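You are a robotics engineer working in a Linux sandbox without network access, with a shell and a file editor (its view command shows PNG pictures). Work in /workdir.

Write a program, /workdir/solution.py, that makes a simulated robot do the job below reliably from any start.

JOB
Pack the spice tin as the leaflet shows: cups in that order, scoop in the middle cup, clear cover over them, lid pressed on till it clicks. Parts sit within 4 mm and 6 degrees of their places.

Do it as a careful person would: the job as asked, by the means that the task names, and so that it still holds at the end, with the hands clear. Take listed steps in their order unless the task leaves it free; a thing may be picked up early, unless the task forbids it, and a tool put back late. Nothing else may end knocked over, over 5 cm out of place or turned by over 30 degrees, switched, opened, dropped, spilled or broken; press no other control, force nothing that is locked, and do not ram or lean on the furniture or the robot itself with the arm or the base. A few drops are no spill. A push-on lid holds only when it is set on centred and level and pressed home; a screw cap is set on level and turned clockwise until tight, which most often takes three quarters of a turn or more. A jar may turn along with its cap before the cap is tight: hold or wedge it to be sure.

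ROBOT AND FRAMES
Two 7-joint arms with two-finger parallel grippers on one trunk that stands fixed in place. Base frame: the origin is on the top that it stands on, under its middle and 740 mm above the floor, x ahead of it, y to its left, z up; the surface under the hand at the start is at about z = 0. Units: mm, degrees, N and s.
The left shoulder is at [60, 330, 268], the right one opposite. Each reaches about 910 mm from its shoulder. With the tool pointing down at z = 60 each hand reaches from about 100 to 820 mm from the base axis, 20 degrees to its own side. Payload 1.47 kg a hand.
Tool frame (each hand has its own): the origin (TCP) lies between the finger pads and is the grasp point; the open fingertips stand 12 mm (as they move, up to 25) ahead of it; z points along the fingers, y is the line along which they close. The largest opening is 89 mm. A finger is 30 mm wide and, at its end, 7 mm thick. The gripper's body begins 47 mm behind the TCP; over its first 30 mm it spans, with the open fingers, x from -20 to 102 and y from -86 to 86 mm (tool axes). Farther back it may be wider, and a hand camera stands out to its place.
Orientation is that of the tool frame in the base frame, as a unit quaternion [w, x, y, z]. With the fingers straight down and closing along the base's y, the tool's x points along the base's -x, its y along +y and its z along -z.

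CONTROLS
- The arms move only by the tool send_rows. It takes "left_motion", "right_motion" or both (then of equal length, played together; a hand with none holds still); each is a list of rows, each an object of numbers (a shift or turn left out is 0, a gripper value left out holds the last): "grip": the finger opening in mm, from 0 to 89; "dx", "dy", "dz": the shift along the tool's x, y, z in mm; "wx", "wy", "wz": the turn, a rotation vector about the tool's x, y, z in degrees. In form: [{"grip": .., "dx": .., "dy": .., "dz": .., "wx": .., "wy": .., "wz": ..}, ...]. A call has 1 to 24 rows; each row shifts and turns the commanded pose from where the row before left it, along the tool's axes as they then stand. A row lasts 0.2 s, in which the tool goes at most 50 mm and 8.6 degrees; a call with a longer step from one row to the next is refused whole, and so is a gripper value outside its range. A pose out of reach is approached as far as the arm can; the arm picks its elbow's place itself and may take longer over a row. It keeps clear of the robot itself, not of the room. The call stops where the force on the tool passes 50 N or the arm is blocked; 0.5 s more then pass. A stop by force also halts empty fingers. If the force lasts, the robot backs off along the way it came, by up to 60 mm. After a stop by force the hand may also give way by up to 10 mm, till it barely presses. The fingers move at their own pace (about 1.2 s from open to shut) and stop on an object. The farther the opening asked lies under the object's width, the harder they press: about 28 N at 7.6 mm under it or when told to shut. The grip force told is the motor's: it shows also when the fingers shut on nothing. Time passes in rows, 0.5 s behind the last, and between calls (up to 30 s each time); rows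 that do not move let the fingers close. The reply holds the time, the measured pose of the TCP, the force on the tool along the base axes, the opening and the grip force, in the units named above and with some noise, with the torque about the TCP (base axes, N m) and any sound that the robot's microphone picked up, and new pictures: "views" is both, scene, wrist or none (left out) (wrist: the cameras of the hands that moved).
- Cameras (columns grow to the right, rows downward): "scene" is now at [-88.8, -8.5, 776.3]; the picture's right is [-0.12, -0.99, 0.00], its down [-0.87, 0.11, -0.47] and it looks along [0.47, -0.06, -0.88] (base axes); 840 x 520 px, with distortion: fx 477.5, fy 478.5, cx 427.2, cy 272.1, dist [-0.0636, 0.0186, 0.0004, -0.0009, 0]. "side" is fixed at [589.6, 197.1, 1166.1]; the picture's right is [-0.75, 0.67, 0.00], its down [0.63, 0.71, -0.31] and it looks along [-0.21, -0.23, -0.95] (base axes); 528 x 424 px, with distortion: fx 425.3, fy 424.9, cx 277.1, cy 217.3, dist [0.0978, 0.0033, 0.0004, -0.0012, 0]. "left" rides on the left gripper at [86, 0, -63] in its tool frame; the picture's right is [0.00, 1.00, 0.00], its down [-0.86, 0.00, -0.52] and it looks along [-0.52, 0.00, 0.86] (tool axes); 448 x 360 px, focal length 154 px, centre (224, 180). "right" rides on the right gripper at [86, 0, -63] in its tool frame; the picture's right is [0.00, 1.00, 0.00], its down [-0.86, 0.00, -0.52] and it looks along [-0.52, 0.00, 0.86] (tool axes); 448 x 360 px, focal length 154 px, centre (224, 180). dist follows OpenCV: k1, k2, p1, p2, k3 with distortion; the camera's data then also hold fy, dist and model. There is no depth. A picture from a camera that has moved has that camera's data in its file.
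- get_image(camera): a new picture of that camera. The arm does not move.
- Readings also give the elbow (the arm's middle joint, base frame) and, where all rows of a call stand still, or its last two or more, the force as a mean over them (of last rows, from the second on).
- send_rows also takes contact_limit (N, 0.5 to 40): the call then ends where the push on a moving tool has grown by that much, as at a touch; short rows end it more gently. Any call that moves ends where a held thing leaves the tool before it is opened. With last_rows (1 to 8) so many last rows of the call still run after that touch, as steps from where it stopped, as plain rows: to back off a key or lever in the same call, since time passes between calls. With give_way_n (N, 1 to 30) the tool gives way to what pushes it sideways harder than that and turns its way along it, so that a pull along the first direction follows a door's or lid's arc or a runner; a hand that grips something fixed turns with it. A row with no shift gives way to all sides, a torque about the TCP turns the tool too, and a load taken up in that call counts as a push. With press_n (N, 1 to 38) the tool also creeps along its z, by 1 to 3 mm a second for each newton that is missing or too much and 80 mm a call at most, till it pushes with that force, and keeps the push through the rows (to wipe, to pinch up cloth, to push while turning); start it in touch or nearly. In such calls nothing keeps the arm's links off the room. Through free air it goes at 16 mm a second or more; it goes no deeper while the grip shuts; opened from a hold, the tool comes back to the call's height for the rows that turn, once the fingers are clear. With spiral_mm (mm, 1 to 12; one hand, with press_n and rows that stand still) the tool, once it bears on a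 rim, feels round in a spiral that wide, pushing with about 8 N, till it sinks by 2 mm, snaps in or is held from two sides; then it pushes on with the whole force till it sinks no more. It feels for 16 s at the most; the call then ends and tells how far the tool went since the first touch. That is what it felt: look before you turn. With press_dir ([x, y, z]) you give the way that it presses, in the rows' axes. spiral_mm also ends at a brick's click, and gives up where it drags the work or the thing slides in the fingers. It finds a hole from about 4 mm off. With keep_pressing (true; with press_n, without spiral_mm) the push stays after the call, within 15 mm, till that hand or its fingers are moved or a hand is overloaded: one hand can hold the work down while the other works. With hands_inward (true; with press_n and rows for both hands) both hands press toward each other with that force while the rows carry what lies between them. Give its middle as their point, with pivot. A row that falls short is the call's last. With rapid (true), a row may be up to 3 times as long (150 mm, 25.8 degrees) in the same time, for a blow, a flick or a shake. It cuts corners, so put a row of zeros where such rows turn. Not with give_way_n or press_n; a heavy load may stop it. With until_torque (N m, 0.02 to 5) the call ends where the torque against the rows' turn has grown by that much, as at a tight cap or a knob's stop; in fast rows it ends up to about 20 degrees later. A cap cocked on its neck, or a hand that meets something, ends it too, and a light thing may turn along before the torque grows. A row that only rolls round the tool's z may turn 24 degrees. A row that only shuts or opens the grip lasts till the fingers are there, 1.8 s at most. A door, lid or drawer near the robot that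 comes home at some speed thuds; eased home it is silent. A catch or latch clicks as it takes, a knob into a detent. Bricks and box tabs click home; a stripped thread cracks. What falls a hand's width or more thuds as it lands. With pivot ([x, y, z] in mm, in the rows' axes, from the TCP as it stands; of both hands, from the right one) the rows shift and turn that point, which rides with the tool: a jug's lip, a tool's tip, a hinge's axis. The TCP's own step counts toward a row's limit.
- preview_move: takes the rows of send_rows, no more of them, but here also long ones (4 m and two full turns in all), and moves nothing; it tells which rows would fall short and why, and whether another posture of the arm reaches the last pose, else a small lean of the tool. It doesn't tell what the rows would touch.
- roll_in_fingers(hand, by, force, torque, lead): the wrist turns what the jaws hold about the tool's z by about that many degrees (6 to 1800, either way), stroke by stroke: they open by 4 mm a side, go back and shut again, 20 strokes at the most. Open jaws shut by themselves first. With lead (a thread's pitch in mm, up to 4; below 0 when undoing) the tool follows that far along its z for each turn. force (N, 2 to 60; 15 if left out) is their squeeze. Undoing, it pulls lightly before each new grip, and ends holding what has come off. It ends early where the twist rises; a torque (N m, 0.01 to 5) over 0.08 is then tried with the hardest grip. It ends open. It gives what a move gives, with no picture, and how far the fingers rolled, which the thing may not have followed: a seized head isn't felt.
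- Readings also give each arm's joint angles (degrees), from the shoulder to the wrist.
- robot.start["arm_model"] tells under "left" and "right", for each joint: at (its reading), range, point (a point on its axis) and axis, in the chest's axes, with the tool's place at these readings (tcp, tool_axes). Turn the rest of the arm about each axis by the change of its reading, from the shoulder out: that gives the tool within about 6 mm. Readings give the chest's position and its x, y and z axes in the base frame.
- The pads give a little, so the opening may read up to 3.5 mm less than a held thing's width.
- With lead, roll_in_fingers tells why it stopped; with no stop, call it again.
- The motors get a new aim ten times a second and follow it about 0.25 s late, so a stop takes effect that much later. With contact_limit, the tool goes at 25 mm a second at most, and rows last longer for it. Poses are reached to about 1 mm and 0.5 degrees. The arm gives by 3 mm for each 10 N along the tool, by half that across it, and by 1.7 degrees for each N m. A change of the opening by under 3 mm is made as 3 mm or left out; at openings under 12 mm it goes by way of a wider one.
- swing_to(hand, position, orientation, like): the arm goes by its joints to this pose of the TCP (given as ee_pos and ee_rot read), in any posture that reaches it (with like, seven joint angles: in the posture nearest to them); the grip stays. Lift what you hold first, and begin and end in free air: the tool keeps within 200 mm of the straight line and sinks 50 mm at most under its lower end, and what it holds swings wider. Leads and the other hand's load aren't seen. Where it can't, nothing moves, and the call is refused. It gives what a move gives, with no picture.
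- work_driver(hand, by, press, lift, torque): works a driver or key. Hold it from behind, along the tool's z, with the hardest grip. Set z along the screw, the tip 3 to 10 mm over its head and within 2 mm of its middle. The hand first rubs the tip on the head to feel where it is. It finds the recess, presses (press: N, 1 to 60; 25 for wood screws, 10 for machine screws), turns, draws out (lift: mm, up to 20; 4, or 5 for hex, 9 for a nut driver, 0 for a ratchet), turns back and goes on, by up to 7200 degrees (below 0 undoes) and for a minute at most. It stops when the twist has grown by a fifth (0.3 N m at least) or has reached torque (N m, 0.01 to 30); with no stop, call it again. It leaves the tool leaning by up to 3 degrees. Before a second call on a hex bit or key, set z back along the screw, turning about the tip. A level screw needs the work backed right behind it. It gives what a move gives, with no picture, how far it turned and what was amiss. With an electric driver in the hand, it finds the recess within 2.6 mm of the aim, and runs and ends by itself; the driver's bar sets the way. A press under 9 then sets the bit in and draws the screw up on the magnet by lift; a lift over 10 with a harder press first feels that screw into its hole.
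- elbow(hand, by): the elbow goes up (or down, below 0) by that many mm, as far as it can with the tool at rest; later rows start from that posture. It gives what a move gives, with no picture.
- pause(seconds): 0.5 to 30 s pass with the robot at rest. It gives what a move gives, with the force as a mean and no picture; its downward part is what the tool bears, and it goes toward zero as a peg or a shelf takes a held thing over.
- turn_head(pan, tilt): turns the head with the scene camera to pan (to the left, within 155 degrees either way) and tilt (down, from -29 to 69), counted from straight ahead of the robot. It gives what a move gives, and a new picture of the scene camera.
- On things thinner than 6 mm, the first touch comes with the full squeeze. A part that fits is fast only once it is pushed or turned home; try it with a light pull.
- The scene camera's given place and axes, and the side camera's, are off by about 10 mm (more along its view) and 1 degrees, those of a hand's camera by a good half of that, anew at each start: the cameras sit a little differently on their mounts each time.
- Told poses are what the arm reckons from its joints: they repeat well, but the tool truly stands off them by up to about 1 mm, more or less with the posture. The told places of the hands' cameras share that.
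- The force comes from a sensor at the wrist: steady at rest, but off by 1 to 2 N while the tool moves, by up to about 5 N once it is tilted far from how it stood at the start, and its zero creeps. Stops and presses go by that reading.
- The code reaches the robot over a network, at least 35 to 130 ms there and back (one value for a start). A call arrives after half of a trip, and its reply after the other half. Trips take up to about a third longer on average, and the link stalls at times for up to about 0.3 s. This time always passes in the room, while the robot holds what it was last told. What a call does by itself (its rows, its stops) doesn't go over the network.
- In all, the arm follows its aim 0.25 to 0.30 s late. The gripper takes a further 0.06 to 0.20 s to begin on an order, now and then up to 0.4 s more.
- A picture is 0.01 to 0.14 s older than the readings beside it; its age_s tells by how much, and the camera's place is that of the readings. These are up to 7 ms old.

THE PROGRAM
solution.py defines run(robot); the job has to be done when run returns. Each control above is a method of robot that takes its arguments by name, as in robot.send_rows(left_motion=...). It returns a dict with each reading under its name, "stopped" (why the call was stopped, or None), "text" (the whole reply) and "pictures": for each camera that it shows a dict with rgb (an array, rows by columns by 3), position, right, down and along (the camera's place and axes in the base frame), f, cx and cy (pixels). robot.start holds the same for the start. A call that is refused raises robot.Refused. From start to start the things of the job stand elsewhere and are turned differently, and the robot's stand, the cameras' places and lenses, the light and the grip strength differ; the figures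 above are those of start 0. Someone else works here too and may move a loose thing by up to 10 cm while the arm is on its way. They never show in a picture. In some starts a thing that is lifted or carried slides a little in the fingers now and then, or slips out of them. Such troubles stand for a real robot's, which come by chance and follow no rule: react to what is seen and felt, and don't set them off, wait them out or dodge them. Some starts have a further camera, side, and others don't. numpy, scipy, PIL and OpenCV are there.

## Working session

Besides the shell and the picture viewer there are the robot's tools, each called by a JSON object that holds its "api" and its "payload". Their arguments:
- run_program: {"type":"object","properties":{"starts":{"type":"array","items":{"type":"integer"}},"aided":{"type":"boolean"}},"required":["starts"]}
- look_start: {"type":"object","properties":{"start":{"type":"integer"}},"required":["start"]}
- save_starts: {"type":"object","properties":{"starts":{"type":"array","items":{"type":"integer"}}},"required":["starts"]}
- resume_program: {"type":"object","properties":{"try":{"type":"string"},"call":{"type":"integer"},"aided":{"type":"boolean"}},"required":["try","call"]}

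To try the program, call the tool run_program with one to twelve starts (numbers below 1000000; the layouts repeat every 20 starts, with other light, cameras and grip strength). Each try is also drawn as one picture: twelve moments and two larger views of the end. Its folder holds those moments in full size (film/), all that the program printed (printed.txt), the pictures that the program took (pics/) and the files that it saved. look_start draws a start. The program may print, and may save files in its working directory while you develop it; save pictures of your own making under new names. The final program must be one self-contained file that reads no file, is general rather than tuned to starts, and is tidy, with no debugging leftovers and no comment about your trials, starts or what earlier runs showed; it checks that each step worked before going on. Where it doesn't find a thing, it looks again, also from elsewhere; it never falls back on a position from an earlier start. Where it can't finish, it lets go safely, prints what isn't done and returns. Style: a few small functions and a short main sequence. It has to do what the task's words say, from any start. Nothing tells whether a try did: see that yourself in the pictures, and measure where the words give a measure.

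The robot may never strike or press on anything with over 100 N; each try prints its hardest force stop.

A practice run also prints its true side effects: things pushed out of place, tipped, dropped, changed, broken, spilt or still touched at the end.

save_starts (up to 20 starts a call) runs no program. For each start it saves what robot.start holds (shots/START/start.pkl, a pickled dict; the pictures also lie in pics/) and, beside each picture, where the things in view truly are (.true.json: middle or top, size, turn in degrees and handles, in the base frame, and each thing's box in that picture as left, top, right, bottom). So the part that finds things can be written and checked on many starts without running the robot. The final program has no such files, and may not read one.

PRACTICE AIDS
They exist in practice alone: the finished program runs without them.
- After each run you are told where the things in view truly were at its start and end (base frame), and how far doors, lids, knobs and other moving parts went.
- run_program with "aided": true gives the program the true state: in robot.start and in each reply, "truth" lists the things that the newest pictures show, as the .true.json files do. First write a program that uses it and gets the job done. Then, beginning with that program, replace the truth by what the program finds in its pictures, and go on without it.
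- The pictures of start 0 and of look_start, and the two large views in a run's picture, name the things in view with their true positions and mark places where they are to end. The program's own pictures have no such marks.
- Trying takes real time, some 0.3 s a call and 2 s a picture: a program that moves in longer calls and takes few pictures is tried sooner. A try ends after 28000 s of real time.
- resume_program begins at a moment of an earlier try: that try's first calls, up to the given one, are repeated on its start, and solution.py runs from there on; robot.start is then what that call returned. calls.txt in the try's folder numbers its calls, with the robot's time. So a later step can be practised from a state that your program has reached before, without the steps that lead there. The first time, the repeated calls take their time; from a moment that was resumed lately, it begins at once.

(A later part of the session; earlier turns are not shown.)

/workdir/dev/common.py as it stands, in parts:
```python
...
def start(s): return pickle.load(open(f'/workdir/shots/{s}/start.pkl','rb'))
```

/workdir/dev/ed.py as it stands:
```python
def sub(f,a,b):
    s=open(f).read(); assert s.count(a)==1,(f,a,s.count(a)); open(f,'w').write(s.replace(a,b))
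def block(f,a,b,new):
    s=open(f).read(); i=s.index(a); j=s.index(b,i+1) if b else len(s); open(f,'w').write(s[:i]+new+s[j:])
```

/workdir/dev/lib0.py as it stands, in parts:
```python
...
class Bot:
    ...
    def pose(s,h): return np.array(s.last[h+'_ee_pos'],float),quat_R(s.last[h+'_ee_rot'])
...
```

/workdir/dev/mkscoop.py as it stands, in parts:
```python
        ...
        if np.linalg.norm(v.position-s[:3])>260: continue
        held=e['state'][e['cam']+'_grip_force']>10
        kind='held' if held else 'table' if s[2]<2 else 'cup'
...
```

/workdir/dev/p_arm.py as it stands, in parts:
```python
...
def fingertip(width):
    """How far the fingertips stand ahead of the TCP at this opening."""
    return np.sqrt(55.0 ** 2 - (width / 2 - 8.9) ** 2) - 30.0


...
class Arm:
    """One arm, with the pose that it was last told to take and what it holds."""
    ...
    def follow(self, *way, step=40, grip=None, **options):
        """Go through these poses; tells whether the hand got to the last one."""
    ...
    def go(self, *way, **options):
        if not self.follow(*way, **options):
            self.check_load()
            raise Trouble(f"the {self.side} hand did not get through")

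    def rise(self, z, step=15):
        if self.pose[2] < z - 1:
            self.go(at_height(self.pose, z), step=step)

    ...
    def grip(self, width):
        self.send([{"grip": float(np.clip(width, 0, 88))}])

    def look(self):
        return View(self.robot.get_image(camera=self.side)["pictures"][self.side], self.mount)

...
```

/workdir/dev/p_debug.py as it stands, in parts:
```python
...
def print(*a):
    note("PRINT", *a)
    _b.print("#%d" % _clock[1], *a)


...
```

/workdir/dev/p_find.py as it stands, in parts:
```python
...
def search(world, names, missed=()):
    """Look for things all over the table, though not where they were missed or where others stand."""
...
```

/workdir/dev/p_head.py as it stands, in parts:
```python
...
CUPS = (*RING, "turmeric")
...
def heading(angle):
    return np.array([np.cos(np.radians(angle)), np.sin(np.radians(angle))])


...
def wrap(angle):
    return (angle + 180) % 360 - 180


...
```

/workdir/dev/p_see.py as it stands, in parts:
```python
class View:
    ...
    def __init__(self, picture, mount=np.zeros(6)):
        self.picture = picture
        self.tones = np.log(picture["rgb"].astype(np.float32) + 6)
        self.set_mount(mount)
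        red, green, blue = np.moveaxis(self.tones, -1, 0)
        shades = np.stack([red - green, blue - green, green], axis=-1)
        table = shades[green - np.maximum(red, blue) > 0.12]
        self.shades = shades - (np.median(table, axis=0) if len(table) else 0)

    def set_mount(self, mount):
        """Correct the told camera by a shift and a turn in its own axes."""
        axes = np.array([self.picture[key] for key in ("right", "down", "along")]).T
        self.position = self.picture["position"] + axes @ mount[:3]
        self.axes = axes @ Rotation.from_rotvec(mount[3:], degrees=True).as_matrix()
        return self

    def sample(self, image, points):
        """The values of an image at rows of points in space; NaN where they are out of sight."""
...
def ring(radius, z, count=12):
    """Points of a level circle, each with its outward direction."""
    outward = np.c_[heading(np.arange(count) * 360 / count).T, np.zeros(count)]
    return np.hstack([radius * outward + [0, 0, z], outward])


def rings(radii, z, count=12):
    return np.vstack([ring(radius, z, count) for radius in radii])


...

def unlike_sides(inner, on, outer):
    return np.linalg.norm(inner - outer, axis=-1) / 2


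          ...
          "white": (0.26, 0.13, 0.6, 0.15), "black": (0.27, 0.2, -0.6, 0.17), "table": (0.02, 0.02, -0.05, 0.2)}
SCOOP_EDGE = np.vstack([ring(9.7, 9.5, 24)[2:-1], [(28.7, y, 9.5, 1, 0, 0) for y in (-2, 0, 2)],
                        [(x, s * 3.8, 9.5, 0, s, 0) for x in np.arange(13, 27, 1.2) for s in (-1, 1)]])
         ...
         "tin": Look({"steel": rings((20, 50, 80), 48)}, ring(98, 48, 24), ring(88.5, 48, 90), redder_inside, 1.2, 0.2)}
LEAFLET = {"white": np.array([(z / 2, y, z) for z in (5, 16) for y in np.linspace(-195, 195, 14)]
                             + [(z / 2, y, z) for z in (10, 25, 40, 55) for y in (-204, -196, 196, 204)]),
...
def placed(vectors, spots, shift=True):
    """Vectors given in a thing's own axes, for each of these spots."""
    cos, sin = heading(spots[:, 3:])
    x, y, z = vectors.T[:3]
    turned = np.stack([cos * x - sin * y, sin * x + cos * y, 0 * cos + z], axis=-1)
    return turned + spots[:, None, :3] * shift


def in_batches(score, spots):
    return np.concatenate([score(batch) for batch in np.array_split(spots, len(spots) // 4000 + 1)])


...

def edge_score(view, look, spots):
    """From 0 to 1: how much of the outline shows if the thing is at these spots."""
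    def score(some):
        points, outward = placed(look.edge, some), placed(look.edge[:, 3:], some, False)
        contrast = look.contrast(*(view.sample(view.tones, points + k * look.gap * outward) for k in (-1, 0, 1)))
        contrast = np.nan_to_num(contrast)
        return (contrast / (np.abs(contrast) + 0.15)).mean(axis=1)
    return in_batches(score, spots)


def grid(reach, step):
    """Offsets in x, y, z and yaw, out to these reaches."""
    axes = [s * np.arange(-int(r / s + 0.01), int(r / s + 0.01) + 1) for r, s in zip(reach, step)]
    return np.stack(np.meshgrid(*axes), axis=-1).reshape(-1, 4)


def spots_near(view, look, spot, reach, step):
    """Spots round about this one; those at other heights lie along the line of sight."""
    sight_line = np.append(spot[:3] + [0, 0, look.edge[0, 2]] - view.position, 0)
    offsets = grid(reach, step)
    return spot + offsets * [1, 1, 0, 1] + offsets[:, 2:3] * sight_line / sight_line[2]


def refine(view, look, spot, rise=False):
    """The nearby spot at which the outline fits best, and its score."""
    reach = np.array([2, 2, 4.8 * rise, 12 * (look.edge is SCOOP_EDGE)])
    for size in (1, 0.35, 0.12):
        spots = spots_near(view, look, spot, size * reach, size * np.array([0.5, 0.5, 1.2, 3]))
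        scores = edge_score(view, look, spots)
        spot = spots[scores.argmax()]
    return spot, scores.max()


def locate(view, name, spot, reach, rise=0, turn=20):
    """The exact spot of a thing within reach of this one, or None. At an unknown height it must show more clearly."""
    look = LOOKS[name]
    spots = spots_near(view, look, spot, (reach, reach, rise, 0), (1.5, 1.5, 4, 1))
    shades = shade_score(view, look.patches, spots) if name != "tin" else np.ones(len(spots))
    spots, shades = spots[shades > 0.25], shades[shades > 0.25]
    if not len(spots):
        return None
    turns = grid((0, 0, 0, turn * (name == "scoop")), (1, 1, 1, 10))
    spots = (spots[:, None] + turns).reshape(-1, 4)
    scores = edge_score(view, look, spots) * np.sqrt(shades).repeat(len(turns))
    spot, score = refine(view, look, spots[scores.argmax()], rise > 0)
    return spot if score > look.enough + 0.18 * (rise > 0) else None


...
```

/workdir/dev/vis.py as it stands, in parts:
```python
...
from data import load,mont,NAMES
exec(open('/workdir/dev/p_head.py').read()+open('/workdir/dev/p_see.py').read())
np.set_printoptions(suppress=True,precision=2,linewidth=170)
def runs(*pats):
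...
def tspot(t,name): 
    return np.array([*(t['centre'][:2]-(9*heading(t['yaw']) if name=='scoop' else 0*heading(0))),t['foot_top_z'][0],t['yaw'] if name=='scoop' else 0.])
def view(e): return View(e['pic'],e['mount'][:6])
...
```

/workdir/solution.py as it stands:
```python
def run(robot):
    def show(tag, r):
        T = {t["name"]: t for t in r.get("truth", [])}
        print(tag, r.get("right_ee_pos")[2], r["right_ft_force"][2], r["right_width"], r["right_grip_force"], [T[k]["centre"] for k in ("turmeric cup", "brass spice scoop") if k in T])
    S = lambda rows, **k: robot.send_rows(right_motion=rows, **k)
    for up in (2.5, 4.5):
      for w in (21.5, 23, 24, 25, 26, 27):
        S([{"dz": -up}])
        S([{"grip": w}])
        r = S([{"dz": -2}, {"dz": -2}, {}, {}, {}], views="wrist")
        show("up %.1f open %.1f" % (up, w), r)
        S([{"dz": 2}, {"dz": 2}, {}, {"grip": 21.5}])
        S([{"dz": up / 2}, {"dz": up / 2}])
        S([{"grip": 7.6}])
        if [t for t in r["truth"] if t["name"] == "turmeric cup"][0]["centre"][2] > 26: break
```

```bash
cd /workdir && grep -A200 "PLAN cover" runs/015_start35/notes.txt | grep -v "  follow.*  miss" | cut -c1-180 | head -40; echo; grep -B12 -A12 "PRINT Trying" runs/015_start20/notes.txt | grep -v "  follow.*  miss" | cut -c1-170 | head -70
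```

```text
 540.1 #421 PLAN cover left 17.2 [485.5 629.3  31.5  75.    0. ] [244.  150.2  89.5  75.    0. ] packs
 542.0 #424 sight cover True [485.3 629.1   0.    0. ] err [ 0.3 -0.9  0.   0. ] tilt 0
 543.4 #426 sight cover True [485.7 629.3   0.    0. ] err [ 0.7 -0.7  0.   0. ] tilt 0
 547.6 #428   grip 5.2 17.5
 553.8 #432   tin tin (array([1.1, 0.5, 0. , 0. ]), array([ 0.1, -0.8,  0. ,  0. ])) 0
 557.1 #434   follow left [244.4 150.3  70.8  75.    0. ] FAILED miss [0.9 0.1 8.2] 17.5
 557.1 #434 lower cover 39.0 47.2 [-0.2, -0.3, -0.7] [0.08, -0.03, 0.03]
 557.1 #434 PRINT Trying again, as the cover does not go in.
 571.6 #441   follow left [485.7 629.3  26.8  75.    0. ] FAILED miss [ 0.5 -0.3  5.9] 17.5
 571.6 #441 lower cover -5 0.9 [-0.1, -0.3, -0.7] [0.08, -0.01, 0.03]
 572.8 #442   grip 27.5 27.2
 580.0 #447   tin tin (array([ 1.1, -0.1,  0. ,  0. ]), array([ 0.1, -0.6,  0. ,  0. ])) 0
 581.0 #448   grip 97.5 87.5
 585.7 #452 sight cover True [486.4 628.    0.   -0.3] err [ 0.4 -1.   0.   0. ] tilt 0
 585.7 #453 PLAN cover left 17.2 [486.4 628.   31.5  74.7   0. ] [244.1 148.9  89.5  75.    0. ] packs
 587.3 #456 sight cover True [486.3 628.3   0.   -0.3] err [ 0.3 -0.7  0.   0. ] tilt 0
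 588.7 #458 sight cover True [486.6 627.9   0.   -0.3] err [ 0.6 -1.1  0.   0. ] tilt 0
 592.9 #460   grip 5.2 17.5
 599.0 #464   tin tin (array([1.1, 0.7, 0. , 0. ]), array([-0. ,  0.8,  0. ,  0. ])) 0
 602.6 #466   follow left [244.2 149.7  71.1  75.    0. ] FAILED miss [ 0.5 -0.6  5. ] 17.5
 602.6 #466 lower cover 39.0 44.0 [-0.2, -0.4, 0.3] [0.08, -0.01, 0.02]
 603.9 #467   grip 27.5 27.2
 607.9 #472   tin tin (array([0.7, 0.5, 0. , 0. ]), array([-0.4, -0.2,  0. ,  0. ])) 0
 607.9 #472 sight cover True [245.3 149.3  44.    0. ] err [ 0.3 -0.7  0.   0. ] tilt 0 off place [ 1.6 -0.2  0.   0. ]
 616.5 #478 sight lid True [ 423.1 -222.5    0.     0. ] err [ 1.1 -0.5  0.   0. ] tilt 0
 616.5 #479 PLAN lid right 27.5 [ 423.1 -222.5   56.8  -45.     0. ] [243.7 149.5 128.8 -45.    0. ] packs
 619.2 #482 sight lid True [ 423.3 -222.1    0.     0. ] err [ 1.3 -0.1  0.   0. ] tilt 0
 620.6 #484 sight lid True [ 423.  -221.8    0.     0. ] err [1.  0.2 0.  0. ] tilt 0
 624.2 #486   grip 15.5 28.0
 629.8 #490   held lid (array([1.5, 0.6, 0.5, 0. ]), array([1.1, 0.7, 0. , 0. ])) 0
 634.9 #492   follow right [244.7 148.7  91.2 -45.    0. ] FAILED miss [-0.1  0.2  5.7] 28.0
 634.9 #492 lower lid 34.5 40.2 [0.2, 0.4, -0.5] [-0.07, 0.08, 0.0]
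 637.9 #493 HEARD snap
 637.9 #493 press {'press_n': 24, 'give_way_n': 2} [244.4, 148.7, 95.5] [-1.3, -0.7, 22.1] 28.0 None
 640.2 #494 press {'press_n': 1, 'give_way_n': 1} [243.3, 147.9, 95.4] [1.2, 1.6, -2.4] 28.0 None
 641.4 #495   grip 42.0 41.5
 645.2 #500 sight lid True [244.2 148.5  39.5   0. ] err [1.2 0.5 0.5 0. ] tilt 0 off place [-1.4 -1.2  0.   0. ]
 651.5 #504 PRINT GOOD len 1.9, fen 0.8, cum 0.5, ura 1.1, mus 1.2, chi 1.5, tur 1.0, sco 0.8 -1deg, cov 1.4, lid 0.0 turn 0

 321.6 #247 PLAN chilli right 55.5 [ 129.7 -113.4   53.7  180.     0. ] [424.5 -73.6 111.7 180.    0. ] packs
 331.0 #251 sight chilli True [ 130.3 -113.4    0.     0. ] err [1.3 0.6 0.  0. ] tilt 0
 332.4 #253 sight chilli True [ 130.6 -113.3    0.     0. ] err [1.6 0.7 0.  0. ] tilt 0
 336.0 #255   grip 43.5 55.5
 337.7 #256 TRUTH moved chilli powder cup [129.0, -113.0, 20.0] [127.0, -119.0, 27.0] -146.0 -153.0
 337.7 #257 TRUTH moved chilli powder cup [127.0, -119.0, 27.0] [124.0, -126.0, 21.0] -153.0 -153.0
 338.4 #258 STOPPED stopped in row 1 (right hand): the held thing left the tool; the commanded pose is now the measured one [250.0, 619.5, 379.9] [134.4, -114.6, 111.6]
 339.5 #259   follow right [424.5 -73.6 111.7 180.    0. ] FAILED miss [-290.   -40.9   -0.2] 43.7
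 339.5 #259 PRINT Trying again, as the chilli has left the fingers.
 341.6 #261   grip 53.7 53.6
 344.1 #265 sight chilli True [ 124.  -124.6    0.    -0.1] err [1.  1.4 0.  0. ] tilt 0
 344.1 #266 PLAN chilli right 55.5 [ 124.  -124.6   53.7  179.9    0. ] [424.5 -73.6 111.7 180.    0. ] packs
 345.8 #269 sight chilli True [ 124.  -124.6    0.    -0.1] err [1.  1.4 0.  0. ] tilt 0
 347.2 #271 sight chilli True [ 124.5 -124.4    0.    -0.1] err [1.5 1.6 0.  0. ] tilt 0
 350.9 #273   grip 43.5 54.2
--
 371.6 #289 sight turmeric True [ 184.4 -228.3    0.     0. ] err [1.4 0.7 0.  0. ] tilt 0
 371.6 #290 PLAN turmeric right 55.5 [ 181.  -222.5   52.6  120.    18. ] [ 216.7 -194.2  110.6  120.    18. ] ASIDE
 374.1 #293 sight turmeric True [ 184.5 -228.3    0.     0. ] err [1.5 0.7 0.  0. ] tilt 0
 375.5 #295 sight turmeric True [ 185.1 -228.7    0.     0. ] err [2.1 0.3 0.  0. ] tilt 0
 379.2 #297   grip 43.5 55.5
 380.8 #298 TRUTH moved turmeric cup [185.0, -228.0, 20.0] [190.0, -223.0, 20.0] -15.0 -9.0
 380.8 #298 STOPPED stopped in row 5 (right hand): the held thing left the tool; the commanded pose is now the measured one [250.0, 619.4, 379.9] [181.6, -222.6, 110.4]
 381.9 #299   follow right [ 181.7 -222.9  110.6  120.    18. ] FAILED miss [-0.1  0.2 -0.4] 43.7
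 381.9 #299 PRINT Trying again, as the turmeric has left the fingers.
 384.2 #301   grip 53.7 53.6
 387.0 #305 sight turmeric True [ 191.1 -222.2    0.     0. ] err [1.1 0.8 0.  0. ] tilt 0
 387.0 #306 PLAN turmeric right 55.5 [ 191.1 -222.2   53.7  120.     0. ] [367.1 -73.5 111.7 120.    0. ] packs
 388.7 #309 sight turmeric True [ 191.1 -222.4    0.     0. ] err [1.1 0.6 0.  0. ] tilt 0
 390.2 #311 sight turmeric True [ 191.4 -222.5    0.     0. ] err [1.4 0.5 0.  0. ] tilt 0
 393.6 #313   grip 43.5 54.2
--
 399.1 #319   tin tin (array([1.6, 0.4, 0. , 0. ]), array([-0.1, -0.1,  0. ,  0. ])) 0
 399.1 #319   held turmeric (array([1.7, 0.7, 0.2, 0. ]), array([1.6, 0.7, 0. , 0. ])) 0
 403.9 #320 lower turmeric 14.0 13.4 [0.1, 0.4, -0.4] [-0.04, 0.0, 0.0]
 405.2 #321   grip 61.2 61.7
 409.5 #326   tin tin (array([0.8, 1.4, 0. , 0. ]), array([-0.8,  0.9,  0. ,  0. ])) 0
 409.5 #326 sight turmeric True [370.2 -72.5   4.    0. ] err [1.2 0.5 0.  0. ] tilt 0 off place [3.4 1.1 0.  0. ]
 411.1 #329   tin tin (array([1. , 1.3, 0. , 0. ]), array([ 0.2, -0.1,  0. ,  0. ])) 0
 411.1 #329 sight turmeric True [370.4 -72.7   4.    0. ] err [1.4 0.3 0.  0. ] tilt 0 off place [3.4 1.  0.  0. ]
 411.1 #329 PRINT Trying again, as no hand reaches the turmeric.
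 413.3 #331   grip 97.7 87.7
 415.8 #335   tin tin (array([1. , 1.7, 0. , 0. ]), array([0. , 0.4, 0. , 0. ])) 0
 415.8 #335 sight turmeric True [370.3 -72.3   4.    0. ] err [1.3 0.7 0.  0. ] tilt 0 off place [3.4 1.1 0.  0. ]
 415.8 #335 PRINT Trying again, as no hand reaches the turmeric.
 418.0 #337   grip 97.7 87.7
 420.4 #341   tin tin (array([1.1, 1.2, 0. , 0. ]), array([ 0.1, -0.5,  0. ,  0. ])) 0
 420.4 #341 sight turmeric True [370.5 -72.6   4.    0. ] err [1.5 0.4 0.  0. ] tilt 0 off place [3.4 1.2 0.  0. ]
 420.4 #341 PRINT Trying again, as no hand reaches the turmeric.
 422.7 #343   grip 97.7 87.7
 425.1 #347   tin tin (array([1.1, 1.5, 0. , 0. ]), array([0. , 0.3, 0. , 0. ])) 0
 425.1 #347 sight turmeric True [370.2 -72.6   4.    0. ] err [1.2 0.4 0.  0. ] tilt 0 off place [3.1 0.9 0.  0. ]
 425.1 #347 PRINT Trying again, as no hand reaches the turmeric.
 427.3 #349   grip 97.7 87.7
 429.8 #353   tin tin (array([0.9, 1.5, 0. , 0. ]), array([-0.2,  0. ,  0. ,  0. ])) 0
 429.8 #353 sight turmeric True [370.2 -72.3   4.    0. ] err [1.2 0.7 0.  0. ] tilt 0 off place [3.3 1.2 0.  0. ]
 429.8 #353 PRINT Trying again, as no hand reaches the turmeric.
 432.0 #355   grip 97.7 87.7
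 434.4 #359   tin tin (array([0.8, 1.3, 0. , 0. ]), array([-0.1, -0.2,  0. ,  0. ])) 0
 434.4 #359 sight turmeric True [370.2 -72.6   4.    0. ] err [1.2 0.4 0.  0. ] tilt 0 off place [3.3 1.1 0.  0. ]
 434.4 #359 PRINT Trying again, as no hand reaches the turmeric.
 436.7 #361   grip 97.7 87.7
 439.2 #365   tin tin (array([1. , 1.6, 0. , 0. ]), array([0.1, 0.3, 0. , 0. ])) 0
 439.2 #365 sight turmeric True [370.2 -72.5   4.    0. ] err [1.2 0.5 0.  0. ] tilt 0 off place [3.3 0.9 0.  0. ]
 439.2 #365 PRINT Trying again, as no hand reaches the turmeric.
 441.4 #367   grip 97.7 87.7
 443.9 #371   tin tin (array([1. , 1.5, 0. , 0. ]), array([ 0.1, -0.1,  0. ,  0. ])) 0
 443.9 #371 sight turmeric True [370.3 -72.4   4.    0. ] err [1.3 0.6 0.  0. ] tilt 0 off place [3.3 1.1 0.  0. ]
 443.9 #371 PRINT Trying again, as no hand reaches the turmeric.
 446.1 #373   grip 97.7 87.7
```

```bash
cd /workdir/dev && cat > dstat.py <<'E'
import re,glob,sys,numpy as np
from scipy.spatial.transform import Rotation
def arr(s): return np.array([float(x) for x in re.findall(r'-?\d+\.?\d*',s)])
def room(side,p):
    z=Rotation.from_euler("ZYX",[p[3],p[4],180],degrees=True).as_matrix()[:,2]
    D=p[:3]-247*z-[60,330 if side=='left' else -330,268]; a=D@z
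    return np.hypot(a,np.linalg.norm(D-a*z)-76)
R=[]
for f in sorted(sum((glob.glob('/workdir/runs/%s/notes.txt'%p) for p in sys.argv[1:]),[])):
    seen=set()
    for l in open(f):
        m=re.search(r'follow (\w+) (\[[^\]]*\]) (FAILED)? miss (\[[^\]]*\])',l)
        if m:
            p=arr(m[2]); miss=arr(m[4]); d=room(m[1],p); bad=bool(m[3]) and np.linalg.norm(miss)>8.5
            k=(tuple(np.round(p[:3]/15)),bad)
            if d<175 and k not in seen: seen.add(k); R.append((round(d),bad,f.split('/')[3],m[1],p.round().tolist()))
for r in sorted(R): print(*r)
E
python dstat.py '015_*' '013_*' | awk '{print}' | cut -c1-90 | head -70
```

```text
99 False 015_start20 right [191.0, -222.0, 54.0, 120.0, 0.0]
106 False 015_start34 right [141.0, -173.0, 54.0, 0.0, 0.0]
107 False 015_start31 right [190.0, -208.0, 54.0, 60.0, 0.0]
108 True 015_start33 right [116.0, -173.0, 79.0, 0.0, 0.0]
108 True 015_start33 right [117.0, -172.0, 79.0, 0.0, 0.0]
110 False 013_start23 left [228.0, 398.0, 54.0, -60.0, 0.0]
110 False 015_start20 right [191.0, -222.0, 79.0, 120.0, 0.0]
117 False 015_start31 right [190.0, -208.0, 79.0, 60.0, 0.0]
117 False 015_start34 right [141.0, -172.0, 79.0, 0.0, 0.0]
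117 False 015_start36 left [159.0, 170.0, 54.0, -60.0, 0.0]
120 False 013_start23 left [228.0, 397.0, 79.0, -60.0, 0.0]
120 False 015_start30 right [249.0, -358.0, 54.0, -120.0, 0.0]
121 False 015_start32 right [249.0, -274.0, 31.0, -60.0, 0.0]
121 False 015_start36 left [60.0, 219.0, 53.0, -75.0, 18.0]
121 True 015_start32 right [248.0, -273.0, 31.0, -61.0, 0.0]
122 False 015_start20 right [182.0, -223.0, 53.0, 120.0, 18.0]
123 False 013_start26 right [161.0, -261.0, 30.0, 9.0, 18.0]
123 False 015_start30 left [24.0, 206.0, 53.0, -60.0, 18.0]
124 False 015_start26 right [162.0, -262.0, 30.0, 9.0, 18.0]
124 True 013_start26 right [220.0, -209.0, 26.0, -90.0, 0.0]
126 False 015_start36 left [159.0, 170.0, 79.0, -60.0, 0.0]
126 False 015_start39 left [145.0, 508.0, 54.0, 60.0, 0.0]
127 False 013_start26 left [168.0, 278.0, 53.0, 0.0, 18.0]
127 False 015_start26 left [169.0, 278.0, 53.0, -0.0, 18.0]
127 False 015_start32 left [247.0, 265.0, 54.0, -75.0, 0.0]
128 False 015_start20 right [172.0, -414.0, 53.0, -90.0, 18.0]
128 False 015_start35 left [168.0, 402.0, 53.0, 75.0, 18.0]
128 True 015_start30 right [172.0, -320.0, 75.0, -21.0, 18.0]
129 False 015_start30 right [249.0, -358.0, 79.0, -120.0, 0.0]
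129 False 015_start38 left [215.0, 203.0, 54.0, -60.0, 0.0]
130 False 015_start20 right [191.0, -222.0, 112.0, 120.0, 0.0]
130 False 015_start33 right [116.0, -173.0, 114.0, 0.0, 0.0]
131 False 015_start20 right [181.0, -222.0, 78.0, 120.0, 18.0]
131 False 015_start33 right [117.0, -172.0, 114.0, 0.0, 0.0]
132 False 015_start20 right [191.0, -222.0, 114.0, 120.0, 0.0]
132 False 015_start31 left [49.0, 189.0, 53.0, -45.0, 18.0]
132 False 015_start31 right [261.0, -363.0, 54.0, 0.0, 0.0]
132 False 015_start32 right [249.0, -274.0, 75.0, -60.0, 0.0]
132 False 015_start36 left [60.0, 219.0, 78.0, -75.0, 18.0]
132 False 015_start37 left [206.0, 291.0, 53.0, 45.0, 18.0]
132 False 015_start39 left [239.0, 429.0, 54.0, -59.0, 0.0]
133 False 013_start20 left [158.0, 251.0, 53.0, -60.0, 18.0]
133 False 015_start20 left [158.0, 251.0, 53.0, -60.0, 18.0]
133 False 015_start30 left [25.0, 206.0, 78.0, -60.0, 18.0]
133 False 015_start31 left [265.0, 328.0, 54.0, -60.0, 0.0]
134 False 013_start20 left [220.0, 201.0, 54.0, 60.0, 0.0]
134 False 015_start20 left [221.0, 201.0, 54.0, 60.0, 0.0]
134 False 015_start26 left [240.0, 230.0, 54.0, -60.0, 0.0]
134 False 015_start37 left [259.0, 279.0, 54.0, -60.0, 0.0]
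134 False 015_start39 left [145.0, 508.0, 79.0, 60.0, 0.0]
135 False 013_start23 left [222.0, 201.0, 54.0, 0.0, 0.0]
135 False 013_start26 left [241.0, 230.0, 54.0, -60.0, 0.0]
135 False 015_start32 left [247.0, 265.0, 79.0, -75.0, 0.0]
135 False 015_start35 left [241.0, 431.0, 54.0, 120.0, 0.0]
135 False 015_start37 left [127.0, 134.0, 54.0, -180.0, 0.0]
136 False 013_start26 right [209.0, -180.0, 31.0, -9.0, 0.0]
136 False 015_start31 left [230.0, 211.0, 54.0, -60.0, 0.0]
136 False 015_start31 right [190.0, -208.0, 112.0, 60.0, 0.0]
136 False 015_start34 right [141.0, -173.0, 112.0, 0.0, 0.0]
137 False 013_start26 left [169.0, 279.0, 78.0, 0.0, 18.0]
137 False 013_start26 right [161.0, -262.0, 75.0, 9.0, 18.0]
137 False 015_start26 left [169.0, 278.0, 78.0, -0.0, 18.0]
137 False 015_start34 right [140.0, -172.0, 114.0, 0.0, 0.0]
138 False 015_start20 right [172.0, -415.0, 78.0, -90.0, 18.0]
138 False 015_start20 right [261.0, -390.0, 54.0, -120.0, 0.0]
138 False 015_start26 right [161.0, -261.0, 75.0, 9.0, 18.0]
138 False 015_start30 right [132.0, -132.0, 54.0, 150.0, 0.0]
138 False 015_start31 right [191.0, -208.0, 114.0, 60.0, 0.0]
138 False 015_start35 left [168.0, 403.0, 78.0, 75.0, 18.0]
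138 False 015_start35 left [216.0, 196.0, 68.0, -60.0, 0.0]
```

```bash
cd /workdir/dev && python - <<'E'
from ed import *
f='p_see.py'
sub(f,'''        self.tones = np.log(picture["rgb"].astype(np.float32) + 6)
        self.set_mount(mount)
        red, green, blue = np.moveaxis(self.tones, -1, 0)
''','''        self.set_mount(mount)
        self.tones = np.log(np.float32(picture["rgb"]) + 14)
        red, green, blue = np.log(np.float32(picture["rgb"]) + 6).transpose(2, 0, 1)
''')
sub(f,'''def unlike_sides(inner, on, outer):
    return np.linalg.norm(inner - outer, axis=-1) / 2
''','''def even_brass_inside(inner, on, outer):
    """Brass may be dull or glaring, but a flat strip of it is the same all over."""
    own = inner.mean(axis=-2, keepdims=True)
    evenness = np.linalg.norm(outer - own, axis=-1) - np.linalg.norm(inner - own, axis=-1)
    return evenness / 4 + (inner - outer) @ np.float32([0.5, 0, -0.3])
''')
block(f,'SCOOP_EDGE =','LEAFLET =','''HANDLE = np.array([(28.7, y, 9.7, 1, 0, 0) for y in (-2, 0, 2)]
                  + [(x, side * (3 + x / 25), 9.7, 0, side, 0) for x in np.arange(13, 27, 1.2) for side in (-1, 1)])

# patches: shades on the thing; around: where bare table shows; edges: its sharpest outlines by their contrast,
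# which is taken over gap to either side; enough: the score that they have to reach
Look = namedtuple("Look", "patches around edges gap enough")
LOOKS = {**{name: Look({name: rings((9, 19), 37)}, ring(36, 40, 24), {bright_line: ring(27.3, 39.2, 48)}, 2.0, 0.34)
            for name in CUPS},
         "scoop": Look({"brass": ring(5, 8)}, rings((17, 24), 8), {darker_inside: ring(8.2, 9.7, 24), even_brass_inside: HANDLE}, 1.0, 0.36),
         "cover": Look({"white": ring(4, 14)}, rings((17, 23), 14), {lighter_inside: ring(8.5, 13.8, 24)}, 1.0, 0.5),
         "lid": Look({"steel": ring(78, 18, 24)}, rings((45, 112), 20), {darker_inside: ring(65.7, 25, 72)}, 1.2, 0.36),
         "tin": Look({"steel": rings((20, 50, 80), 48)}, ring(98, 48, 24), {redder_inside: ring(88.5, 48, 90)}, 1.2, 0.18)}
''')
block(f,'def edge_score','def grid','''def edge_score(view, look, spots):
    """From 0 to 1: how much of the outlines shows if the thing is at these spots."""
    def score(some, contrast, edge):
        points, outward = placed(edge, some), placed(edge[:, 3:], some, False)
        steps = np.nan_to_num(contrast(*(view.sample(view.tones, points + k * look.gap * outward) for k in (-1, 0, 1))))
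        return (steps / (np.abs(steps) + 0.15)).mean(axis=1)
    return in_batches(lambda some: np.mean([score(some, *outline) for outline in look.edges.items()], axis=0), spots)


''')
sub(f,'[0, 0, look.edge[0, 2]]','[0, 0, look.around[0, 2]]')
sub(f,'12 * (look.edge is SCOOP_EDGE)','6 * (look is LOOKS["scoop"])')
sub(f,'[0.5, 0.5, 1.2, 3]','[0.5, 0.5, 1.2, 2]')
sub(f,'''    spots = (spots[:, None] + turns).reshape(-1, 4)
    scores = edge_score(view, look, spots) * np.sqrt(shades).repeat(len(turns))
''','''    spots = (spots[:, None] + turns).reshape(-1, 4)
    scores = edge_score(view, look, spots) * np.sqrt(shades).repeat(len(turns))
    if turn < 180:
        scores -= 0.003 * np.abs(spots[:, 3] - spot[3])
''')
E
cat > s13.py <<'E'
# accuracy + scores of the real locate on all logged close views
from vis import *
import pickle
rng=np.random.default_rng(0); R={}
for b,L in runs(*sys.argv[1:]):
    for e in L:
        if e['cam']=='scene' or e['tag'].split()[0] not in('aim','find','align'): continue
        name=e['tag'].split()[1]
        v=view(e)
        for n in (name,'tin'):
            if n=='tin' and (e['tag'].split()[0]!='align' or name=='lid'): continue
            if NAMES[n] not in e['truth'] or e['T'][n]['tilt']>4: continue
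            s=tspot(e['T'][n],n); held=e['state'][e['cam']+'_grip_force']>10 and n!='tin'
            if held and n=='cover' or np.linalg.norm(v.position-s[:3])>300: continue
            kind=('cup' if n in CUPS else n)+(' held' if held else ' table' if s[2]<2 else ' in')
            g=s+rng.uniform(-1,1,4)*[3,3,0,4*(n=='scoop')]
            r=locate(v,n,g,8,turn=180 if kind=='scoop table' else 20)
            if r is None: print('none',kind,b,e['call'],refine(v,LOOKS[n],s)[1]); continue
            d=r-s; d[3]=wrap(d[3])
            if n=='scoop': d[:2]+=9*(heading(r[3])-heading(s[3]))
            R.setdefault(kind,[]).append([np.hypot(*d[:2]),abs(d[3]),edge_score(v,LOOKS[n],r[None])[0]])
            if np.hypot(*d[:2])>3.5 or (abs(d[3])>5 and kind!='scoop in'): print('off',kind,b,e['call'],d)
for k,r in sorted(R.items()):
    r=np.array(r); print('%-12s n %3d xy rms %.2f max %.1f yaw rms %.1f max %.1f score min %.2f p5 %.2f med %.2f'%(k,len(r),np.sqrt((r[:,0]**2).mean()),r[:,0].max(),np.sqrt((r[:,1]**2).mean()),r[:,1].max(),r[:,2].min(),*np.percentile(r[:,2],[5,50])))
E
time python s13.py '013_*' '015_*'
```

```text
off cup held 015_start20 277 [4.22 0.54 0.   0.  ]
off cup held 015_start20 279 [3.55 0.81 0.   0.  ]
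off scoop table 015_start30 313 [-1.39 -1.24  0.   -6.08]
off cup table 015_start33 101 [ 3.23 -1.36  0.    0.  ]
off cup table 015_start33 105 [ 3.56 -0.68  0.    0.  ]
off cup table 015_start33 113 [3.83 0.04 0.   0.  ]
off cup table 015_start33 117 [ 3.96 -0.37  0.    0.  ]
off cup table 015_start33 125 [ 3.58 -0.29  0.    0.  ]
off cup table 015_start33 129 [ 3.83 -0.5   0.    0.  ]
off cup table 015_start33 137 [ 3.8  -0.26  0.    0.  ]
off cup table 015_start33 141 [ 4.04 -0.74  0.    0.  ]
off cup table 015_start33 149 [ 3.76 -0.13  0.    0.  ]
off cup table 015_start33 153 [ 3.67 -0.74  0.    0.  ]
off cup table 015_start33 161 [ 3.94 -0.13  0.    0.  ]
off cup table 015_start33 165 [ 3.66 -0.74  0.    0.  ]
off cup table 015_start33 173 [ 3.78 -0.11  0.    0.  ]
off cup table 015_start33 177 [ 3.92 -0.76  0.    0.  ]
off cup table 015_start33 185 [ 3.66 -0.19  0.    0.  ]
off cup table 015_start33 189 [ 3.69 -0.74  0.    0.  ]
off cup table 015_start33 197 [ 4.04 -0.19  0.    0.  ]
off cup table 015_start33 201 [ 3.88 -0.88  0.    0.  ]
off cup table 015_start33 209 [ 3.81 -0.31  0.    0.  ]
off cup table 015_start33 213 [ 3.68 -0.7   0.    0.  ]
off cup table 015_start33 221 [ 3.91 -0.15  0.    0.  ]
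off cup table 015_start33 225 [ 3.97 -0.58  0.    0.  ]
off cup table 015_start33 233 [ 3.77 -0.38  0.    0.  ]
off cup table 015_start33 237 [ 3.87 -0.5   0.    0.  ]
off cup table 015_start33 245 [ 3.84 -0.43  0.    0.  ]
off cup table 015_start33 249 [ 3.78 -0.38  0.    0.  ]
off cup table 015_start33 257 [3.54 0.1  0.   0.  ]
off cup table 015_start33 261 [ 3.79 -0.8   0.    0.  ]
off cup table 015_start33 269 [ 3.73 -0.31  0.    0.  ]
off cup table 015_start33 273 [ 3.82 -0.71  0.    0.  ]
off cup table 015_start33 281 [ 3.86 -0.38  0.    0.  ]
off cup table 015_start33 285 [ 4.01 -0.78  0.    0.  ]
off cup table 015_start33 293 [ 3.81 -0.32  0.    0.  ]
off cup table 015_start33 297 [ 3.88 -0.59  0.    0.  ]
off cup table 015_start33 305 [ 4.03 -0.2   0.    0.  ]
off cup table 015_start33 309 [ 3.89 -0.65  0.    0.  ]
off cup table 015_start33 317 [ 3.87 -0.11  0.    0.  ]
off cup table 015_start33 321 [ 3.88 -0.65  0.    0.  ]
off cup table 015_start33 329 [ 3.72 -0.11  0.    0.  ]
off cup table 015_start33 333 [ 3.82 -0.56  0.    0.  ]
off cup table 015_start33 341 [ 3.49 -0.3   0.    0.  ]
off cup table 015_start33 345 [ 3.71 -0.74  0.    0.  ]
off cup table 015_start33 353 [ 3.76 -0.11  0.    0.  ]
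off cup table 015_start33 357 [ 3.71 -0.7   0.    0.  ]
off cup table 015_start33 365 [ 3.95 -0.22  0.    0.  ]
off cup table 015_start33 369 [ 3.63 -0.55  0.    0.  ]
off cup table 015_start33 377 [ 3.98 -0.32  0.    0.  ]
off cup table 015_start33 381 [ 3.76 -0.76  0.    0.  ]
off cup table 015_start33 389 [ 3.52 -0.21  0.    0.  ]
off cup table 015_start33 393 [ 3.6  -0.74  0.    0.  ]
off scoop table 015_start35 272 [ 2.15 -6.33  0.   -0.9 ]
off scoop in 015_start36 326 [5.63 3.94 0.   1.25]
off scoop table 015_start38 232 [-1.93  0.16  0.    5.15]
cover in     n   4 xy rms 1.33 max 2.0 yaw rms 0.0 max 0.0 score min 0.78 p5 0.78 med 0.80
cover table  n  15 xy rms 1.31 max 2.2 yaw rms 0.0 max 0.0 score min 0.78 p5 0.78 med 0.81
cup held     n 172 xy rms 1.52 max 4.3 yaw rms 0.0 max 0.0 score min 0.39 p5 0.46 med 0.62
cup in       n 113 xy rms 1.39 max 2.7 yaw rms 0.0 max 0.0 score min 0.53 p5 0.61 med 0.78
cup table    n 395 xy rms 1.87 max 4.1 yaw rms 0.0 max 0.0 score min 0.59 p5 0.68 med 0.80
lid held     n   7 xy rms 0.95 max 1.4 yaw rms 0.0 max 0.0 score min 0.46 p5 0.46 med 0.49
lid in       n   4 xy rms 1.17 max 1.3 yaw rms 0.0 max 0.0 score min 0.69 p5 0.69 med 0.70
lid table    n  15 xy rms 0.97 max 1.6 yaw rms 0.0 max 0.0 score min 0.59 p5 0.60 med 0.76
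scoop held   n  70 xy rms 1.42 max 2.5 yaw rms 0.9 max 2.1 score min 0.56 p5 0.60 med 0.69
scoop in     n  36 xy rms 1.91 max 6.9 yaw rms 4.1 max 8.1 score min 0.36 p5 0.44 med 0.51
scoop table  n 116 xy rms 1.40 max 6.7 yaw rms 1.6 max 6.1 score min 0.57 p5 0.60 med 0.70
tin table    n 250 xy rms 1.30 max 3.1 yaw rms 0.0 max 0.0 score min 0.28 p5 0.30 med 0.37
real	0m22.757s
user	0m22.558s
sys	0m0.342s
```

```bash
cd /workdir && grep MOUNT runs/015_*/notes.txt | cut -c10-170; sed -n 1,22p runs/015_start33/notes.txt | cut -c1-160
```

```text
start20/notes.txt:  32.7 #24 MOUNT 5 [ 2.3  6.9 -2.  -0.1  0.2  0.2] tin err [1.  0.6 0.  0. ] worst 1.21
start20/notes.txt:  58.3 #43 MOUNT 5 [6.5 3.1 1.4 0.1 0.3 0.1] tin err [0.9 1.6 0.  0. ] worst 0.42
start26/notes.txt:  31.1 #24 MOUNT 5 [-4.5  1.3 -8.1  0.1  0.1  0. ] tin err [ 1.  -0.1  0.   0. ] worst 0.82
start26/notes.txt:  55.1 #43 MOUNT 5 [ 4.4 -1.4 -6.3  0.2 -0.   0.4] tin err [0.6 0.9 0.  0. ] worst 1.11
start30/notes.txt:  29.9 #24 MOUNT 5 [ 2.1 -3.6 -3.8 -0.5 -0.1  0.2] tin err [-1.5 -1.6  0.   0. ] worst 0.53
start30/notes.txt:  54.6 #43 MOUNT 5 [-0.8  4.5 -3.6 -0.4  0.1  0.4] tin err [-1.8 -0.9  0.   0. ] worst 0.83
start31/notes.txt:  33.4 #24 MOUNT 5 [ 2.1  0.7  1.5 -0.  -0.2 -0.4] tin err [0.7 0.5 0.  0. ] worst 1.0
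start31/notes.txt:  58.6 #43 MOUNT 5 [ 0.9  2.8 -0.9  0.2 -0.1  0.1] tin err [-0.6  1.6  0.   0. ] worst 1.01
start32/notes.txt:  32.7 #24 MOUNT 5 [ 4.6 -0.8  1.8  0.1  0.   0.2] tin err [0.5 1.  0.  0. ] worst 1.2
start32/notes.txt:  57.3 #43 MOUNT 5 [  6.8  -0.5 -10.9   0.    0.1   0. ] tin err [-0.9  1.5  0.   0. ] worst 1.04
start33/notes.txt:  32.6 #24 MOUNT 5 [ 3.5 -1.2 -4.3 -0.1  0.6  0.3] tin err [1.  0.4 0.  0. ] worst 2.17
start33/notes.txt:  57.7 #43 MOUNT 5 [ 6.3  2.1 16.1  0.3  0.2  0.5] tin err [1.4 0.7 0.  0. ] worst 1.14
start34/notes.txt:  32.7 #24 MOUNT 5 [-5.8  5.1 -1.   0.2  0.4  0.5] tin err [-0.   0.2  0.   0. ] worst 1.17
start34/notes.txt:  60.1 #44 MOUNT 5 [ 3.   1.1 -0.2 -0.5  0.3  0.5] tin err [-0.7  1.2  0.   0. ] worst 0.73
start35/notes.txt:  31.5 #24 MOUNT 5 [-1.2 -3.5 11.1 -0.  -0.1  0.3] tin err [ 1.1 -0.4  0.   0. ] worst 0.7
start35/notes.txt:  56.4 #43 MOUNT 5 [ 1.4 -2.4  1.5 -0.1 -0.4  0.1] tin err [1.5 0.8 0.  0. ] worst 1.58
start36/notes.txt:  31.9 #24 MOUNT 5 [-0.5  1.3  0.9 -0.4 -0.  -0.2] tin err [-0.2 -0.6  0.   0. ] worst 1.69
start36/notes.txt:  56.3 #43 MOUNT 5 [-0.7  4.5 -0.5 -0.1 -0.3  0.1] tin err [-0.9 -0.4  0.   0. ] worst 0.93
start37/notes.txt:  31.1 #24 MOUNT 5 [ 1.4 -1.7  6.6  0.3 -0.3  0.2] tin err [0.8 1.2 0.  0. ] worst 1.18
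start37/notes.txt:  55.2 #43 MOUNT 5 [ 2.5 -2.3  1.2  0.1 -0.3  0.3] tin err [-0.4  1.3  0.   0. ] worst 1.09
start38/notes.txt:  33.2 #24 MOUNT 5 [-0.2 -7.4 -6.  -0.1 -0.4  0.1] tin err [-0.  -0.6  0.   0. ] worst 0.54
start38/notes.txt:  58.3 #43 MOUNT 5 [-1.7 -2.8  7.7  0.2  0.2  0.5] tin err [ 0.2 -0.4  0.   0. ] worst 0.81
start39/notes.txt:  30.2 #24 MOUNT 5 [ 0.1 -0.  -2.   0.1  0.1  0.7] tin err [ 0.  -0.6  0.   0. ] worst 1.09
start39/notes.txt:  55.3 #43 MOUNT 5 [ 2.8 -0.6  6.8  0.  -0.3  0.9] tin err [1.1 0.1 0.  0. ] worst 1.9
   1.4 #1   follow left [ 444.8  209.1  380.  -180.     0.1]  miss [-0.5  0.1  0.1] 88.8
   3.3 #2   follow right [ 549.5 -330.6  380.   180.1    0.1]  miss [0.  0.2 0. ] 88.8
  14.1 #8 SEARCH {'tin': 12}
  22.4 #11   follow left [ 387.8   77.4  250.  -101.2    0. ]  miss [ 1.2  0.3 -0.3] 88.8
  24.3 #14   follow left [ 363.5   95.4  140.  -114.6    0. ]  miss [-0.3 -0.3  0.6] 88.8
  27.3 #17   follow left [402.6  59.1 175.  -59.6   0. ]  miss [0.1 0.4 0.2] 88.8
  30.0 #20   follow left [376.8 102.5 140.   -9.6   0. ]  miss [ 0.6  0.1 -0.6] 88.8
  32.6 #23   follow left [357.3  27.9 115.   35.4   0. ]  miss [ 0.3 -0.5  0.7] 88.8
  32.6 #24 MOUNT 5 [ 3.5 -1.2 -4.3 -0.1  0.6  0.3] tin err [1.  0.4 0.  0. ] worst 2.17
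  34.8 #25   follow left [357.3  27.9 150.   35.4   0. ]  miss [-0.4 -0.3 -0.3] 88.8
  39.3 #27   follow left [250. 620. 380.  90.   0.]  miss [-1.2  1.6 -2.7] 88.8
  47.5 #30   follow right [398.2  31.2 250.  109.9   0. ]  miss [-0.4  0.2  0.6] 88.8
  49.4 #33   follow right [430.1  65.4 140.  125.7   0. ]  miss [-0.   0.4 -0.3] 88.8
  52.4 #36   follow right [369.6  62.8 175.   70.7   0. ]  miss [ 0.2 -0.6  0.5] 88.8
  55.1 #39   follow right [339.7  92.7 140.   20.7   0. ]  miss [-0.1 -0.2 -0.8] 88.8
  57.7 #42   follow right [338.   78.  115.  -24.3   0. ]  miss [-0.1  0.2  0.6] 88.8
  57.7 #43 MOUNT 5 [ 6.3  2.1 16.1  0.3  0.2  0.5] tin err [1.4 0.7 0.  0. ] worst 1.14
  60.2 #44   follow right [338.   78.  150.  -24.3   0. ]  miss [-0.3  0.2 -0.3] 88.8
  65.2 #46   follow right [ 250. -620.  380.  -90.    0.]  miss [0.4 0.  1.8] 88.8
  65.2 #47 SEARCH {'lentil': 16, 'fennel': 21, 'cumin': 9, 'urad': 21, 'mustard': 12, 'chilli': 17, 'turmeric': 14, 'scoop': 14, 'cover': 25, 'lid': 9}
  70.0 #49   follow left [206.  120.  137.3  60.    0. ]  miss [ 2.1 -0.6  0.4] 88.8
  70.0 #50 sight lentil True [210.6 137.3   0.    0. ] err [1.6 1.3 0.  0. ] tilt 0
```

```bash
cd /workdir && cat dev/p_head.py dev/p_see.py dev/p_arm.py > solution.py && cat >> solution.py <<'E'

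def run(robot):
    import pickle
    robot.start["arm_model"] = {"left": {"point": [[60, 330, 0]]}, "right": {"point": [[60, -330, 0]]}}
    arm = Arm(robot, "right")
    def truth():
        T = {t["name"]: t for t in robot.get_image(camera="right")["truth"]}
        return T
    def show(tag):
        T = truth(); c = np.array(T["round spice tin"]["centre"][:2])
        print(tag, arm.position, arm.width, arm.reply["right_ft_force"], arm.stopped, [((np.array(T[k]["centre"]) - [*c, 0]).tolist(), T[k]["tilt"]) for k in ("turmeric cup", "chilli powder cup")])
        return T
    for name, goal, opening, lift in (("turmeric cup", (0, 0), 28, 0), ("chilli powder cup", (57.5, 0), 25, 0), ("turmeric cup", (-2, 0), 30, 1.5), ("turmeric cup", (0, 1), 28, 1.5)):
        T = show("before"); c = np.array(T["round spice tin"]["centre"][:2]); s = np.array(T[name]["centre"][:2]) + [1, .5]; g = c + goal + [1, .5]
        yaw = arm.pose[3]; z = 39 + fingertip(26)
        arm.go(np.array([*s, 90, yaw, 0]), grip=18)
        arm.follow(np.array([*s, z, yaw, 0]), step=2.5, contact_limit=3); show(" down")
        arm.grip(opening); show(" open")
        arm.follow(np.array([*s, z + lift, yaw, 0]), np.array([*g, z + lift, yaw, 0]), np.array([*g, z, yaw, 0]), step=1); show(" moved")
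        arm.grip(20)
        arm.rise(100); show(" after")
E
```

```text
(no output)
```

{"api": "resume_program", "payload": {"try": "015_start20", "call": 326, "aided": true}}

```text
start 20: the program ran to its end; ended at 455 s after 44 calls; force stops 0; side effects: none; picture: runs/021_start20/film.png
truly, at the start (base frame, mm): round spice tin middle [366.0, -75.0, 24.0], turned -102.0 degrees; turmeric cup middle [183.0, -229.0, 20.0], turned -16.0 degrees; chilli powder cup middle [129.0, -114.0, 20.0], turned -146.0 degrees; mustard seed cup middle [171.0, -409.0, 20.0], turned 69.0 degrees; urad dal cup middle [343.0, 134.0, 20.0], turned 117.0 degrees; cumin seed cup middle [322.0, -301.0, 20.0], turned -79.0 degrees; fennel seed cup middle [154.0, 257.0, 20.0], turned 45.0 degrees; red lentil cup middle [432.0, 103.0, 20.0], turned -178.0 degrees; brass spice scoop middle [555.0, -297.0, 6.0], turned -157.0 degrees; clear inner cover middle [483.0, 371.0, 8.0], turned -44.0 degrees; spice tin lid middle [432.0, -475.0, 24.0], turned -20.0 degrees; leaflet middle [623.0, -42.0, 133.0], turned -81.0 degrees
truly, at the end (base frame, mm): round spice tin middle [366.0, -75.0, 24.0], turned -102.0 degrees; turmeric cup middle [364.0, -74.0, 24.0], turned -9.0 degrees; chilli powder cup middle [425.0, -73.0, 24.0], turned -154.0 degrees; mustard seed cup middle [396.0, -24.0, 24.0], turned 70.0 degrees; urad dal cup middle [338.0, -24.0, 24.0], turned 119.0 degrees; cumin seed cup middle [309.0, -73.0, 24.0], turned -77.0 degrees; fennel seed cup middle [337.0, -125.0, 24.0], turned 44.0 degrees; red lentil cup middle [395.0, -124.0, 24.0], turned -179.0 degrees; brass spice scoop middle [555.0, -297.0, 6.0], turned -157.0 degrees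; clear inner cover middle [483.0, 371.0, 8.0], turned -44.0 degrees; spice tin lid middle [432.0, -475.0, 24.0], turned -20.0 degrees; leaflet middle [623.0, -42.0, 133.0], turned -81.0 degrees
before [368.4 -74.8 137.1] 87.7 [0.0, 0.5, 0.1] None [([3.0, 2.0, 24.0], 0), ([58.0, 3.0, 24.0], 0)]
 down [370.5 -71.9  64.3] 18.0 [0.0, 0.5, 0.2] None [([3.0, 2.0, 24.0], 0), ([58.0, 3.0, 24.0], 0)]
 open [370.3 -72.   64.2] 27.6 [-0.7, 0.2, 0.1] None [([4.0, 3.0, 24.0], 0), ([59.0, 3.0, 24.0], 0)]
 moved [367.8 -74.1  64.3] 27.3 [0.0, 0.8, 0.0] None [([2.0, 1.0, 24.0], 0), ([59.0, 3.0, 24.0], 0)]
 after [366.5 -74.8  99.9] 20.5 [0.0, 0.6, -0.1] None [([2.0, 1.0, 24.0], 0), ([59.0, 3.0, 24.0], 0)]
before [366.5 -74.8  99.9] 20.5 [0.0, 0.6, -0.1] None [([2.0, 1.0, 24.0], 0), ([59.0, 3.0, 24.0], 0)]
 down [426.  -71.4  63.6] 17.1 [0.1, 0.6, 0.0] None [([2.0, 1.0, 24.0], 0), ([59.0, 3.0, 24.0], 0)]
 open [425.9 -71.5  63.6] 25.1 [-0.3, 0.4, 0.0] None [([2.0, 1.0, 24.0], 0), ([59.0, 3.0, 24.0], 0)]
 moved [424.6 -74.6  63.7] 25.1 [0.2, 1.0, 0.3] None [([2.0, 1.0, 24.0], 0), ([59.0, 1.0, 25.0], 2)]
 after [424.2 -74.8 100.3] 20.5 [0.2, 0.5, -0.1] None [([2.0, 1.0, 24.0], 0), ([59.0, 2.0, 24.0], 0)]
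before [424.2 -74.8 100.3] 20.5 [0.2, 0.5, -0.1] None [([2.0, 1.0, 24.0], 0), ([59.0, 2.0, 24.0], 0)]
 down [369.3 -72.9  63.8] 17.1 [0.2, 0.7, 0.1] None [([2.0, 1.0, 24.0], 0), ([59.0, 2.0, 24.0], 0)]
 open [369.3 -73.   63.5] 29.4 [0.1, 0.7, -0.6] None [([2.0, 1.0, 25.0], 2), ([59.0, 2.0, 24.0], 0)]
 moved [365.1 -74.8  64. ] 29.4 [0.3, 0.6, -0.6] None [([-2.0, 0.0, 25.0], 2), ([59.0, 2.0, 24.0], 0)]
 after [364.8 -74.5  99.9] 19.5 [0.0, 0.6, 0.1] None [([-2.0, 0.0, 25.0], 2), ([59.0, 2.0, 24.0], 0)]
before [364.8 -74.5  99.9] 19.5 [0.0, 0.6, 0.1] None [([-2.0, 0.0, 25.0], 2), ([59.0, 2.0, 24.0], 0)]
 down [365.8 -74.6  63. ] 16.7 [0.0, 0.7, 0.1] None [([-2.0, 0.0, 25.0], 2), ([59.0, 2.0, 24.0], 0)]
 open [365.8 -74.7  62.8] 27.3 [0.5, 0.5, -0.5] None [([-2.0, 0.0, 25.0], 2), ([59.0, 2.0, 24.0], 0)]
 moved [366.7 -73.6  64.2] 26.7 [0.0, 0.5, -0.4] None [([-2.0, 0.0, 26.0], 3), ([59.0, 2.0, 24.0], 0)]
 after [366.3 -73.  100.6] 20.1 [0.1, 0.5, 0.1] None [([-2.0, 1.0, 24.0], 1), ([59.0, 2.0, 24.0], 0)]
```

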